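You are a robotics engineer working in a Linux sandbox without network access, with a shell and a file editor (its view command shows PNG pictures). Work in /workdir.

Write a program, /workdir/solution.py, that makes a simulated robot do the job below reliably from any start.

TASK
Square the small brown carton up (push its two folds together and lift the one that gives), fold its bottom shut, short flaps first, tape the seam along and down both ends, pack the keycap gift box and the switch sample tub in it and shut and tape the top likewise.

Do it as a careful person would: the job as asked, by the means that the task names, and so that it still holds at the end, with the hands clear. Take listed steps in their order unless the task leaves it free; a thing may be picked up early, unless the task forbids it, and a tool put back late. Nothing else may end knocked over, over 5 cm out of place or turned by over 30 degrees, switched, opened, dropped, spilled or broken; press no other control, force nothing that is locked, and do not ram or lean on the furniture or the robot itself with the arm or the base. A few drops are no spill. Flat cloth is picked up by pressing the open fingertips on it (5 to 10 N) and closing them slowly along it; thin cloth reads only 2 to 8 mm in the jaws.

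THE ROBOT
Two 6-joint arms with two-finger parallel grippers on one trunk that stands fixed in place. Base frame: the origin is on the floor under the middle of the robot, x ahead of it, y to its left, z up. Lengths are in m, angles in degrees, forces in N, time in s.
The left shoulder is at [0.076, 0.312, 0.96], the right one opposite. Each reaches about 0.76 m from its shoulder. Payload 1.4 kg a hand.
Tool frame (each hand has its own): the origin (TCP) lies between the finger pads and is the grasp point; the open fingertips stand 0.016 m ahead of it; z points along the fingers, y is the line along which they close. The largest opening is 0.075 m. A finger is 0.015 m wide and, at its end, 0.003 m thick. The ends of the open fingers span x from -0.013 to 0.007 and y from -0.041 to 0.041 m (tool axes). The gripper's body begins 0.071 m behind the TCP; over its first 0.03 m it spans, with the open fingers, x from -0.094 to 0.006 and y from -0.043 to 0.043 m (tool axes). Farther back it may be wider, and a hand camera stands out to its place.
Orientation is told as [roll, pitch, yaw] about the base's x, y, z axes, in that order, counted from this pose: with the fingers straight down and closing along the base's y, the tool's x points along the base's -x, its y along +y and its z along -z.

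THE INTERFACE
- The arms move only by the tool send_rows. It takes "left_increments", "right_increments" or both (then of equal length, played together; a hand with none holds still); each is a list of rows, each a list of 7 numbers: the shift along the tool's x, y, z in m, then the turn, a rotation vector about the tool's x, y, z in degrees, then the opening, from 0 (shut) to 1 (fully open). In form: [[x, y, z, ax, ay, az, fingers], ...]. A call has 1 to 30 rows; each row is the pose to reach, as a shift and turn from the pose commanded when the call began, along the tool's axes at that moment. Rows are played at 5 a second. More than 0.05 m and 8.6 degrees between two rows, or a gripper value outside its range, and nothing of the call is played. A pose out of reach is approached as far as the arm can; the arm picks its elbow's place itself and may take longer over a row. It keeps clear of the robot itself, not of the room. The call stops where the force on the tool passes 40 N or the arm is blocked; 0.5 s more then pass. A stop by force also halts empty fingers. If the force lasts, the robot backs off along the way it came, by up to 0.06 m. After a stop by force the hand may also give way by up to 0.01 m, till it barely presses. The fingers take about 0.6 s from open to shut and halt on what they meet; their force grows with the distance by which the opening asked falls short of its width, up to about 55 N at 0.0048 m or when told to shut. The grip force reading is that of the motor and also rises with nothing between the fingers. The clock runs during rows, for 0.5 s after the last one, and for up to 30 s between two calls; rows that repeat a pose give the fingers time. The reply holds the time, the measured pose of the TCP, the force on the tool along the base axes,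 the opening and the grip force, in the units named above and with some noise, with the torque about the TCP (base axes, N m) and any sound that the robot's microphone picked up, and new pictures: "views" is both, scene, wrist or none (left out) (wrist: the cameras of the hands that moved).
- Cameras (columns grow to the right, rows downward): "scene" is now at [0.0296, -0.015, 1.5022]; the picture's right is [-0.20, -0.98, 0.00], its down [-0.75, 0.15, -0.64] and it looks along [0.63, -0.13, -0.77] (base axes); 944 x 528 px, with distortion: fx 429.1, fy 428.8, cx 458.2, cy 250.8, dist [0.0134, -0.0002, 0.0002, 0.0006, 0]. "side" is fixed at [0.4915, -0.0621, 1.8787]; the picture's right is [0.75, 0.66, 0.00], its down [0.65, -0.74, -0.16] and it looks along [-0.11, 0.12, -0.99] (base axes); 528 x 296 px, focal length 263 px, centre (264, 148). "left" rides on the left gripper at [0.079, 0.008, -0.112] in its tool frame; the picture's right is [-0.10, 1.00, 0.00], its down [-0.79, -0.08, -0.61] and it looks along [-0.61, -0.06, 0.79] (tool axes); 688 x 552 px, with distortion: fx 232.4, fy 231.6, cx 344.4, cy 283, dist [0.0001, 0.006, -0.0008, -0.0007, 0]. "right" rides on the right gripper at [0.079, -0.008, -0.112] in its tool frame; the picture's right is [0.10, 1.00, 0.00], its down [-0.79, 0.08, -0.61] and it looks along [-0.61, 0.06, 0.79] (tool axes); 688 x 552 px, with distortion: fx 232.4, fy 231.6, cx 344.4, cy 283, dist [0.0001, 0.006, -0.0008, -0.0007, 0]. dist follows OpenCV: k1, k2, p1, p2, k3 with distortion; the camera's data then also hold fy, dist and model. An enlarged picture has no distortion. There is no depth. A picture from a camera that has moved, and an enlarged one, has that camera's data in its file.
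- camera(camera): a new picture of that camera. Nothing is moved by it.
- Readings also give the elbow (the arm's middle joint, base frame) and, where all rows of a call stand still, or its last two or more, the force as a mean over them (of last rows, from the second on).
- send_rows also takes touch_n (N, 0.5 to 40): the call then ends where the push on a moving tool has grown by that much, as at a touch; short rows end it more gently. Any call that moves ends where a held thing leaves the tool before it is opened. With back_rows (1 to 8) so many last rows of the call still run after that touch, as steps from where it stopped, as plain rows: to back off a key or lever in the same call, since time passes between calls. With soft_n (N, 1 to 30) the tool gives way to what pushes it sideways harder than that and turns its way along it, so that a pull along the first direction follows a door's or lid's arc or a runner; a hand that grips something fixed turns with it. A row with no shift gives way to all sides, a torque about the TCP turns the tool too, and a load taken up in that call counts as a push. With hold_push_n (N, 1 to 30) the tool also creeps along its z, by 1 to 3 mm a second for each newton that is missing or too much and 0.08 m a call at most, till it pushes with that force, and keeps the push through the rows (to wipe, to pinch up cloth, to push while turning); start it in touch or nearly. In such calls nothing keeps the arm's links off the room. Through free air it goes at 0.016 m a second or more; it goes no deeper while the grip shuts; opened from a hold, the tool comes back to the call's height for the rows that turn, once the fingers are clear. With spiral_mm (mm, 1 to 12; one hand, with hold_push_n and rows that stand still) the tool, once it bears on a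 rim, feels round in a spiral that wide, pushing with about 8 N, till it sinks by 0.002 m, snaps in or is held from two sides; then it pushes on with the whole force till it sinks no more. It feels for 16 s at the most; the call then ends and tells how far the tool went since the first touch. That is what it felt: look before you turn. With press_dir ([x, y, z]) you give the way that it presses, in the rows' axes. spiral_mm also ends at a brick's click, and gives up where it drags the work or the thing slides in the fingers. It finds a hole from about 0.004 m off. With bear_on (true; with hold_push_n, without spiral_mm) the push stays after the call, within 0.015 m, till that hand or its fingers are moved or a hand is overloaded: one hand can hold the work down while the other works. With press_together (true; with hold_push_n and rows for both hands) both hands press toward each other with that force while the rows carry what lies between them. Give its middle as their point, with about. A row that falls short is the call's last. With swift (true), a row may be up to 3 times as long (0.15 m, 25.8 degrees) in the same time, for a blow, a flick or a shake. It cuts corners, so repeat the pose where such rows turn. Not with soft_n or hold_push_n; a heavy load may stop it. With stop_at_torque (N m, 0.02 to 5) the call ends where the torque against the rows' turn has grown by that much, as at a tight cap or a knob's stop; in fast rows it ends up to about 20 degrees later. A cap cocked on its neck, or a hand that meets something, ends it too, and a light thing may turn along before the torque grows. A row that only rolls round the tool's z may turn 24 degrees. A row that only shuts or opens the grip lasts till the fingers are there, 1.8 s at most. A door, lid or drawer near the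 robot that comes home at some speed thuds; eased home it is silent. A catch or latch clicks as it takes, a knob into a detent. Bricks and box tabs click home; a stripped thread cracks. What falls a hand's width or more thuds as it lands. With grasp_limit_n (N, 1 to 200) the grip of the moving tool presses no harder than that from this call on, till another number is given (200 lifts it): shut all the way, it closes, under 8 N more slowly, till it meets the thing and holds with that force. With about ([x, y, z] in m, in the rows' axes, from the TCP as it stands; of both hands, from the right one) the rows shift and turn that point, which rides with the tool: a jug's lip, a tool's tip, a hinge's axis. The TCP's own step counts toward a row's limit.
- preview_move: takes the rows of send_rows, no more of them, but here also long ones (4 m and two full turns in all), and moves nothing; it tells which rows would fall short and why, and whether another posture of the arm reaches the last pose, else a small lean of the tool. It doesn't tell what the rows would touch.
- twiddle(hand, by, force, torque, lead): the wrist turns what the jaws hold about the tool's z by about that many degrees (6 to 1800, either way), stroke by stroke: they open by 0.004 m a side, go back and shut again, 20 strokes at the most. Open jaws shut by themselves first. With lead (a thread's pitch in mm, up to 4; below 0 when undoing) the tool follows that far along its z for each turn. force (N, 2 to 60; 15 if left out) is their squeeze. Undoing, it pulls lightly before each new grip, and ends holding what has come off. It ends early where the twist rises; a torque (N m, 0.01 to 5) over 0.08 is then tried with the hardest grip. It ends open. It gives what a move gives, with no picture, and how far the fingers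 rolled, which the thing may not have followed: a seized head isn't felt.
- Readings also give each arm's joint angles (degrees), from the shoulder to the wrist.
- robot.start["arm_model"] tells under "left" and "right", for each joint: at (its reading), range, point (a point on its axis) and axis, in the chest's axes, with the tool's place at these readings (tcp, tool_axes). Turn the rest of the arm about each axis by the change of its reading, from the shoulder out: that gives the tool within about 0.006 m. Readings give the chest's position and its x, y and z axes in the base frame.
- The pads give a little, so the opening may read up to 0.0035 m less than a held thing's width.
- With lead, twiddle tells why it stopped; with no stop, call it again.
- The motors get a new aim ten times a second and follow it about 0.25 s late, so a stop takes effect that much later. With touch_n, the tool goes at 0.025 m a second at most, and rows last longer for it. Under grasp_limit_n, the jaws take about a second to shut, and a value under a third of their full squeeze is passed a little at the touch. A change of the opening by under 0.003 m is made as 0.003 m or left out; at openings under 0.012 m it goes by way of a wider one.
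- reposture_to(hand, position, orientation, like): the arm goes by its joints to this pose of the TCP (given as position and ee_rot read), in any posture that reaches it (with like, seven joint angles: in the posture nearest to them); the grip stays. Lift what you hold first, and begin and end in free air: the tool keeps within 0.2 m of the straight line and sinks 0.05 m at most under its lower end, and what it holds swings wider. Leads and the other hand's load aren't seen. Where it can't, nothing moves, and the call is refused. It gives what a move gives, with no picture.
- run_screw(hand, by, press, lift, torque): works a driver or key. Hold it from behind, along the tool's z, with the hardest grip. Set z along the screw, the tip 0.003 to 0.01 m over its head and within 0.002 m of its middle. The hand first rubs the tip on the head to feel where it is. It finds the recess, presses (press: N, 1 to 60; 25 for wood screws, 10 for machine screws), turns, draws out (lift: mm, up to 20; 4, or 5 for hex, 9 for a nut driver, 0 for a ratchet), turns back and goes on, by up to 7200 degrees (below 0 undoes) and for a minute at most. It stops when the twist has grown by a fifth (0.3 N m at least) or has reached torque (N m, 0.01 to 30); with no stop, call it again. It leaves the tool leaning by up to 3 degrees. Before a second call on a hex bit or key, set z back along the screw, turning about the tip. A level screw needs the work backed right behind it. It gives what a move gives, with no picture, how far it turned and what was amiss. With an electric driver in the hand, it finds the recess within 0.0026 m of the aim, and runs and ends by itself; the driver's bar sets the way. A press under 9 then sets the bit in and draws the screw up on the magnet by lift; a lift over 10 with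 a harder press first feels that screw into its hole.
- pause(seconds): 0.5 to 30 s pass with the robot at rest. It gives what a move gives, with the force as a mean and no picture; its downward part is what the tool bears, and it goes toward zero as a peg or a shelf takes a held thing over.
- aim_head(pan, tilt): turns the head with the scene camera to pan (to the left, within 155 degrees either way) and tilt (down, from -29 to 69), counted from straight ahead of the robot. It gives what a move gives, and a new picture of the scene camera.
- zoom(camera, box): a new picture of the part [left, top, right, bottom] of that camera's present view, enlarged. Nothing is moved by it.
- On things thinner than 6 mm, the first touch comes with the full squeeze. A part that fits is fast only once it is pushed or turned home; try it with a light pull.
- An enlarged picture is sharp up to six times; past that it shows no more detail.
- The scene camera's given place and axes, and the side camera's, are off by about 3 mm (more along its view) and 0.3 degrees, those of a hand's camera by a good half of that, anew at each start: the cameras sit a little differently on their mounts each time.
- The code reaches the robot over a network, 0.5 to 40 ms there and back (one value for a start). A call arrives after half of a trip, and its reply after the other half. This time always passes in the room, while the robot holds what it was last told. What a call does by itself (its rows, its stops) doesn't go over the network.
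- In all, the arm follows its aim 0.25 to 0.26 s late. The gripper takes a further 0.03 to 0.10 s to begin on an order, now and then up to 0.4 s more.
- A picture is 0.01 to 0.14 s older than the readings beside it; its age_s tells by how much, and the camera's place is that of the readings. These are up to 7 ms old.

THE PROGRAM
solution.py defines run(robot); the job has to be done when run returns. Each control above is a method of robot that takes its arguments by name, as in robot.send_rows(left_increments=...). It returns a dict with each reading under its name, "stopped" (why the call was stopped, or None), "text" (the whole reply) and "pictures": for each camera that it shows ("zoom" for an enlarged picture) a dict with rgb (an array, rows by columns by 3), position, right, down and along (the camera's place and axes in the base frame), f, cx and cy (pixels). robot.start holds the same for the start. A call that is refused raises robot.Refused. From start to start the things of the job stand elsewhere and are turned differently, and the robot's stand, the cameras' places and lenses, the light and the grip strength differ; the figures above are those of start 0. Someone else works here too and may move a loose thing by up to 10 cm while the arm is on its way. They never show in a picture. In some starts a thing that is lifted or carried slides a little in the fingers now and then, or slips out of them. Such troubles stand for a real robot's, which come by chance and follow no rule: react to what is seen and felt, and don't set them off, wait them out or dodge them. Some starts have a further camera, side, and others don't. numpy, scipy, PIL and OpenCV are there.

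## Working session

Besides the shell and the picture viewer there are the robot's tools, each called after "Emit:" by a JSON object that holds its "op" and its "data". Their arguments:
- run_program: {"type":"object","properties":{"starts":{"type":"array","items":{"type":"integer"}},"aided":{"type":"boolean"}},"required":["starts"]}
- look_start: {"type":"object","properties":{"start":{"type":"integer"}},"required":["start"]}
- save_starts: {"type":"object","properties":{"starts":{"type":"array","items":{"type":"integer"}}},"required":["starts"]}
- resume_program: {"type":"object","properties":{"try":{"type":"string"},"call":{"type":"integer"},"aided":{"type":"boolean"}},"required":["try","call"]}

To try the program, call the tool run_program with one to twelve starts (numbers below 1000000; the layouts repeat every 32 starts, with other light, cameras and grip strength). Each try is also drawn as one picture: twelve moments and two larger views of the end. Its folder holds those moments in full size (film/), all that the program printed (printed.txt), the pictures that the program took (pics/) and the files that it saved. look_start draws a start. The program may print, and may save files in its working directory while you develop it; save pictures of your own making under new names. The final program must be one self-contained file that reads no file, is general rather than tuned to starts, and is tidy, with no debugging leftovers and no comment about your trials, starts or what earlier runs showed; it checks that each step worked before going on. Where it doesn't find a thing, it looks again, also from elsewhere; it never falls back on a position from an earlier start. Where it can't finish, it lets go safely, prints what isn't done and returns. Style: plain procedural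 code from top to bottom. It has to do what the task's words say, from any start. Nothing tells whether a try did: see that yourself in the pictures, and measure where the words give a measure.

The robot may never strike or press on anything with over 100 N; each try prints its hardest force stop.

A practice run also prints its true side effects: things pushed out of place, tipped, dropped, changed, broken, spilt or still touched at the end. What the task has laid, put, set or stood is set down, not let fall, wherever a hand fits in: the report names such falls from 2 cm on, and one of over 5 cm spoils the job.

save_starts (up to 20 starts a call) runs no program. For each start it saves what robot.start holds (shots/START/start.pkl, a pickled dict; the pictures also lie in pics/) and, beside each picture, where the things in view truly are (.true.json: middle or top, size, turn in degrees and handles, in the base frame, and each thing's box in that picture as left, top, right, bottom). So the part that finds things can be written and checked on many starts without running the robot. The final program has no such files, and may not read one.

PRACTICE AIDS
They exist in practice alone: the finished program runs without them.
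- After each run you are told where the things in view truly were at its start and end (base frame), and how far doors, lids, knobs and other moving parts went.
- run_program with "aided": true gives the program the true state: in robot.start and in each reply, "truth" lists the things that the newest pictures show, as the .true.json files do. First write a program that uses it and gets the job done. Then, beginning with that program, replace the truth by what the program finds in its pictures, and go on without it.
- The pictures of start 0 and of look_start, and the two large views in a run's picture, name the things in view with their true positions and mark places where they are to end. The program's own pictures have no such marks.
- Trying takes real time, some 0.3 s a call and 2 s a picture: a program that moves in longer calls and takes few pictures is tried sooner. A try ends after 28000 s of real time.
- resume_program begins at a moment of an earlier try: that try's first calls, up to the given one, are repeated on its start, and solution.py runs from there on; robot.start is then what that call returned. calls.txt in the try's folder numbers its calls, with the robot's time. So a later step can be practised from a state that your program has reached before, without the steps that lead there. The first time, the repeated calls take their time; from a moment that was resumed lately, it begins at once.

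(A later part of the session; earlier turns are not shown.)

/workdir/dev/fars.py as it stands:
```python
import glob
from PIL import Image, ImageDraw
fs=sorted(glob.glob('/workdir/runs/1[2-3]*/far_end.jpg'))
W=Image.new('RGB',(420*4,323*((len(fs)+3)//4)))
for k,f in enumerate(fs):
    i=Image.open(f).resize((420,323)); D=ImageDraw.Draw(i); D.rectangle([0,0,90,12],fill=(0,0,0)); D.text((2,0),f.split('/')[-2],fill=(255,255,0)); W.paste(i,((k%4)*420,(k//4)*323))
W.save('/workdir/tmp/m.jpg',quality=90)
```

Emit:
{"op": "resume_program", "data": {"try": "119_start164", "call": 522, "aided": true}}

```text
start 164: the program ran to its end; ended at 1035 s after 4 calls; force stops 0; side effects: none; picture: runs/131_start164/film.png
truly, at the start (base frame, m): small brown carton middle [0.505, -0.025, 0.742], turned -90.0 degrees; keycap gift box middle [0.535, 0.191, 0.758], turned -68.0 degrees; small brown carton inside top [0.46, -0.025, 0.818], turned -90.0 degrees; switch sample tub middle [0.437, 0.147, 0.761], turned -105.0 degrees; small brown carton back bottom flap middle [0.416, -0.175, 0.751], turned to 0.0 degrees (shut 90.0, open 0.0); small brown carton front bottom flap middle [0.416, -0.025, 0.742], turned to 0.0 degrees (shut 90.0, open 0.0); small brown carton left bottom flap middle [0.42, 0.01, 0.748], turned to 0.0 degrees (shut 90.0, open 0.0); small brown carton back wall middle [0.505, -0.175, 0.751], turned to 178.0 degrees (shut 90.0, open 0.0); small brown carton left wall middle [0.505, 0.01, 0.748], turned to 2.0 degrees (shut 90.0, open 0.0); small brown carton back top flap middle [0.594, -0.175, 0.751], turned to 0.0 degrees (shut 90.0, open 0.0); small brown carton front top flap middle [0.594, -0.025, 0.742], turned to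 0.0 degrees (shut 90.0, open 0.0); small brown carton left top flap middle [0.59, 0.01, 0.748], turned to 0.0 degrees (shut 90.0, open 0.0); folded green t-shirt middle [0.486, 0.565, 0.77], turned -89.0 degrees; folded green t-shirt middle [0.483, 0.555, 0.75], turned -91.0 degrees
truly, at the end (base frame, m): small brown carton middle [0.483, -0.049, 0.792], turned -39.0 degrees; keycap gift box middle [0.464, -0.076, 0.765], turned -37.0 degrees; small brown carton inside top [0.435, -0.109, 0.748], turned -39.0 degrees; switch sample tub middle [0.422, -0.129, 0.765], turned -174.0 degrees; small brown carton right top flap middle [0.495, -0.158, 0.839], turned to 90.8 degrees (shut 90.0, open 0.0); small brown carton right wall middle [0.525, -0.181, 0.792], turned to 87.4 degrees (shut 90.0, open 0.0); small brown carton front top flap middle [0.46, -0.079, 0.843], turned to 90.4 degrees (shut 90.0, open 0.0); small brown carton back top flap middle [0.416, -0.143, 0.843], turned to 90.3 degrees (shut 90.0, open 0.0); small brown carton right bottom flap middle [0.495, -0.158, 0.745], turned to 89.7 degrees (shut 90.0, open 0.0); macro pad leaflet middle [0.771, -0.15, 0.873], turned 90.0 degrees; small brown carton front bottom flap middle [0.46, -0.079, 0.742], turned to 90.0 degrees (shut 90.0, open 0.0); small brown carton back wall middle [0.393, -0.173, 0.792], turned to 92.6 degrees (shut 90.0, open 0.0); small brown carton left top flap middle [0.381, -0.064, 0.837], turned to 93.3 degrees (shut 90.0, open 0.0); small brown carton back bottom flap middle [0.416, -0.143, 0.742], turned to 90.0 degrees (shut 90.0, open 0.0); small brown carton left bottom flap middle [0.381, -0.064, 0.745], turned to 89.7 degrees (shut 90.0, open 0.0); small brown carton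 left wall middle [0.351, -0.041, 0.792], turned to 87.4 degrees (shut 90.0, open 0.0)
truly, parts that move: small brown carton back bottom flap turns from 90 (shut) to 0 (open) degrees: 0 at the start, -13.7 to 90.3 on the way, 90 at the end; small brown carton front bottom flap turns from 90 (shut) to 0 (open) degrees: 0 at the start, -4.8 to 90.4 on the way, 90 at the end; small brown carton left bottom flap turns from 90 (shut) to 0 (open) degrees: 0 at the start, -3.6 to 152.5 on the way, 89.7 at the end; small brown carton back wall turns from 90 (shut) to 0 (open) degrees: 178 at the start, 45 to 178 on the way, 92.6 at the end; small brown carton left wall turns from 90 (shut) to 0 (open) degrees: 2 at the start, 2 to 135 on the way, 87.4 at the end; small brown carton back top flap turns from 90 (shut) to 0 (open) degrees: 0 at the start, -4.4 to 90.3 on the way, 90.3 at the end; small brown carton front top flap turns from 90 (shut) to 0 (open) degrees: 0 at the start, -9 to 90.4 on the way, 90.4 at the end; small brown carton left top flap turns from 90 (shut) to 0 (open) degrees: 0 at the start, 0 to 154.5 on the way, 93.3 at the end
```

```bash
cd /workdir; cp tmp/final_119.py solution.py; cmp solution.py runs/119_start154/solution.py && echo "solution.py = the program of run 119"; cat runs/1[23]?_start1[56]?/printed.txt | sort | uniq -c | tail; python3 dev/fars.py; grep -n -E "open\(|imwrite|imread|pickle|truth|^import|^from" solution.py
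```

```text
solution.py = the program of run 119
6:import itertools
7:from types import SimpleNamespace
9:import cv2
10:import numpy as np
11:from scipy.spatial.transform import Rotation
1061:def crack_open(carton, push, height):
1136:        crack_open(slid_to(SimpleNamespace(**squaring_place()), 0.025, 6), 18 + 2 * S.tries, (1.1, 1.6, 0.7, 1.3)[S.tries])
```

View /workdir/tmp/m.jpg

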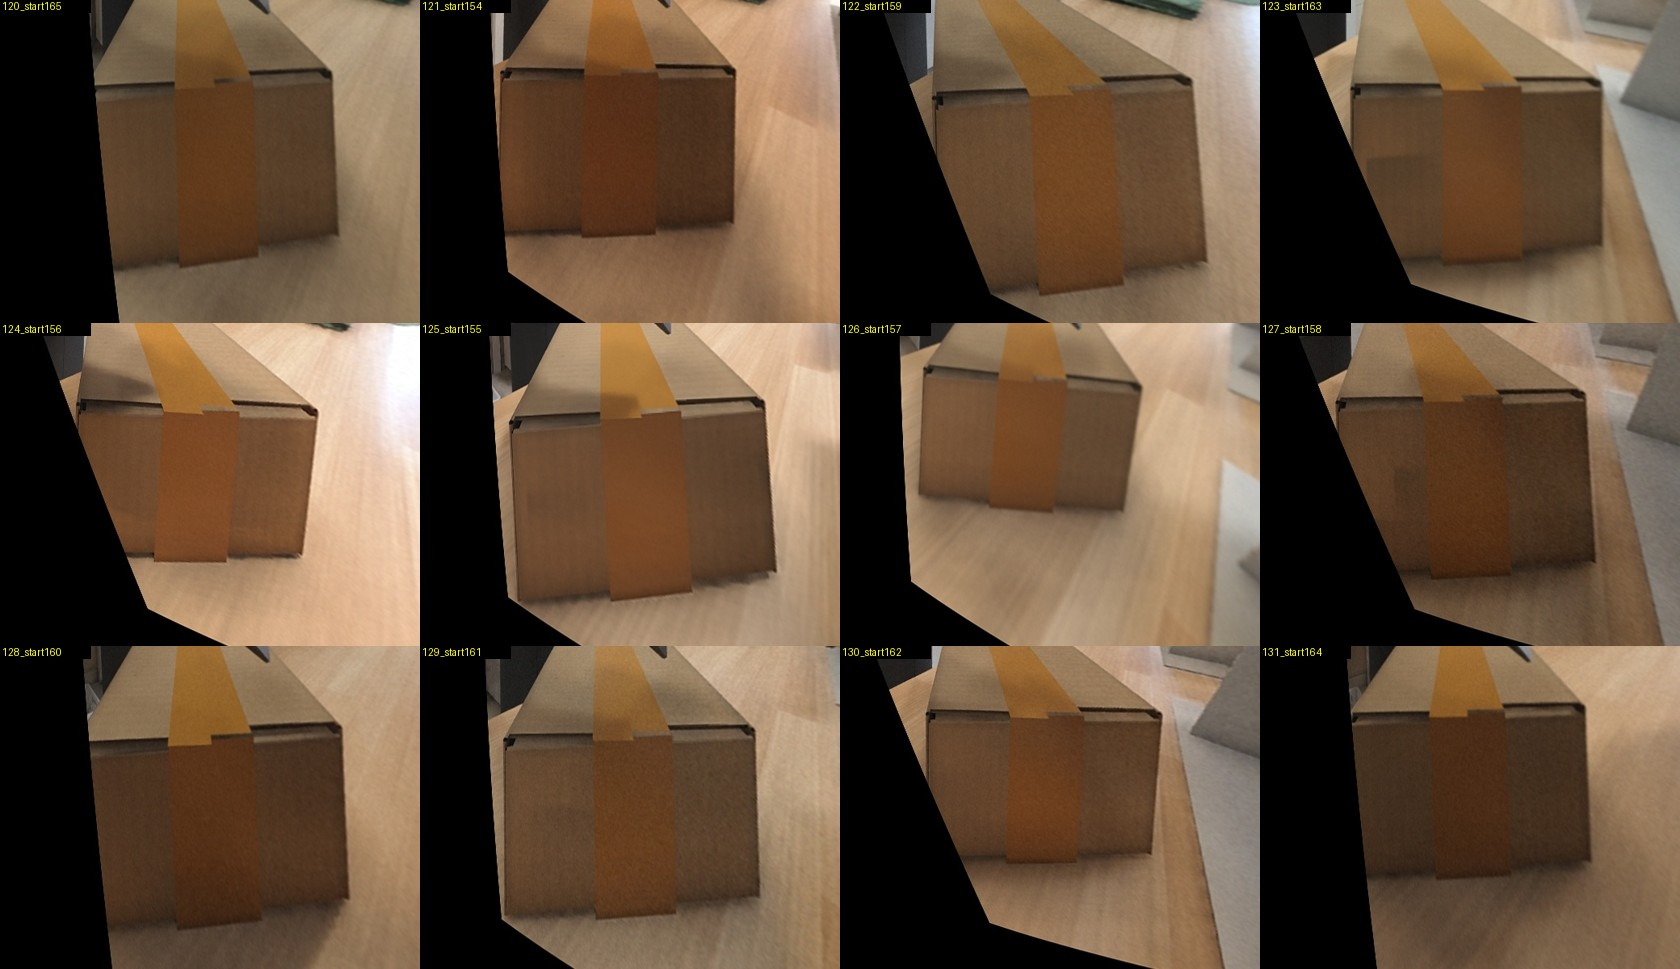

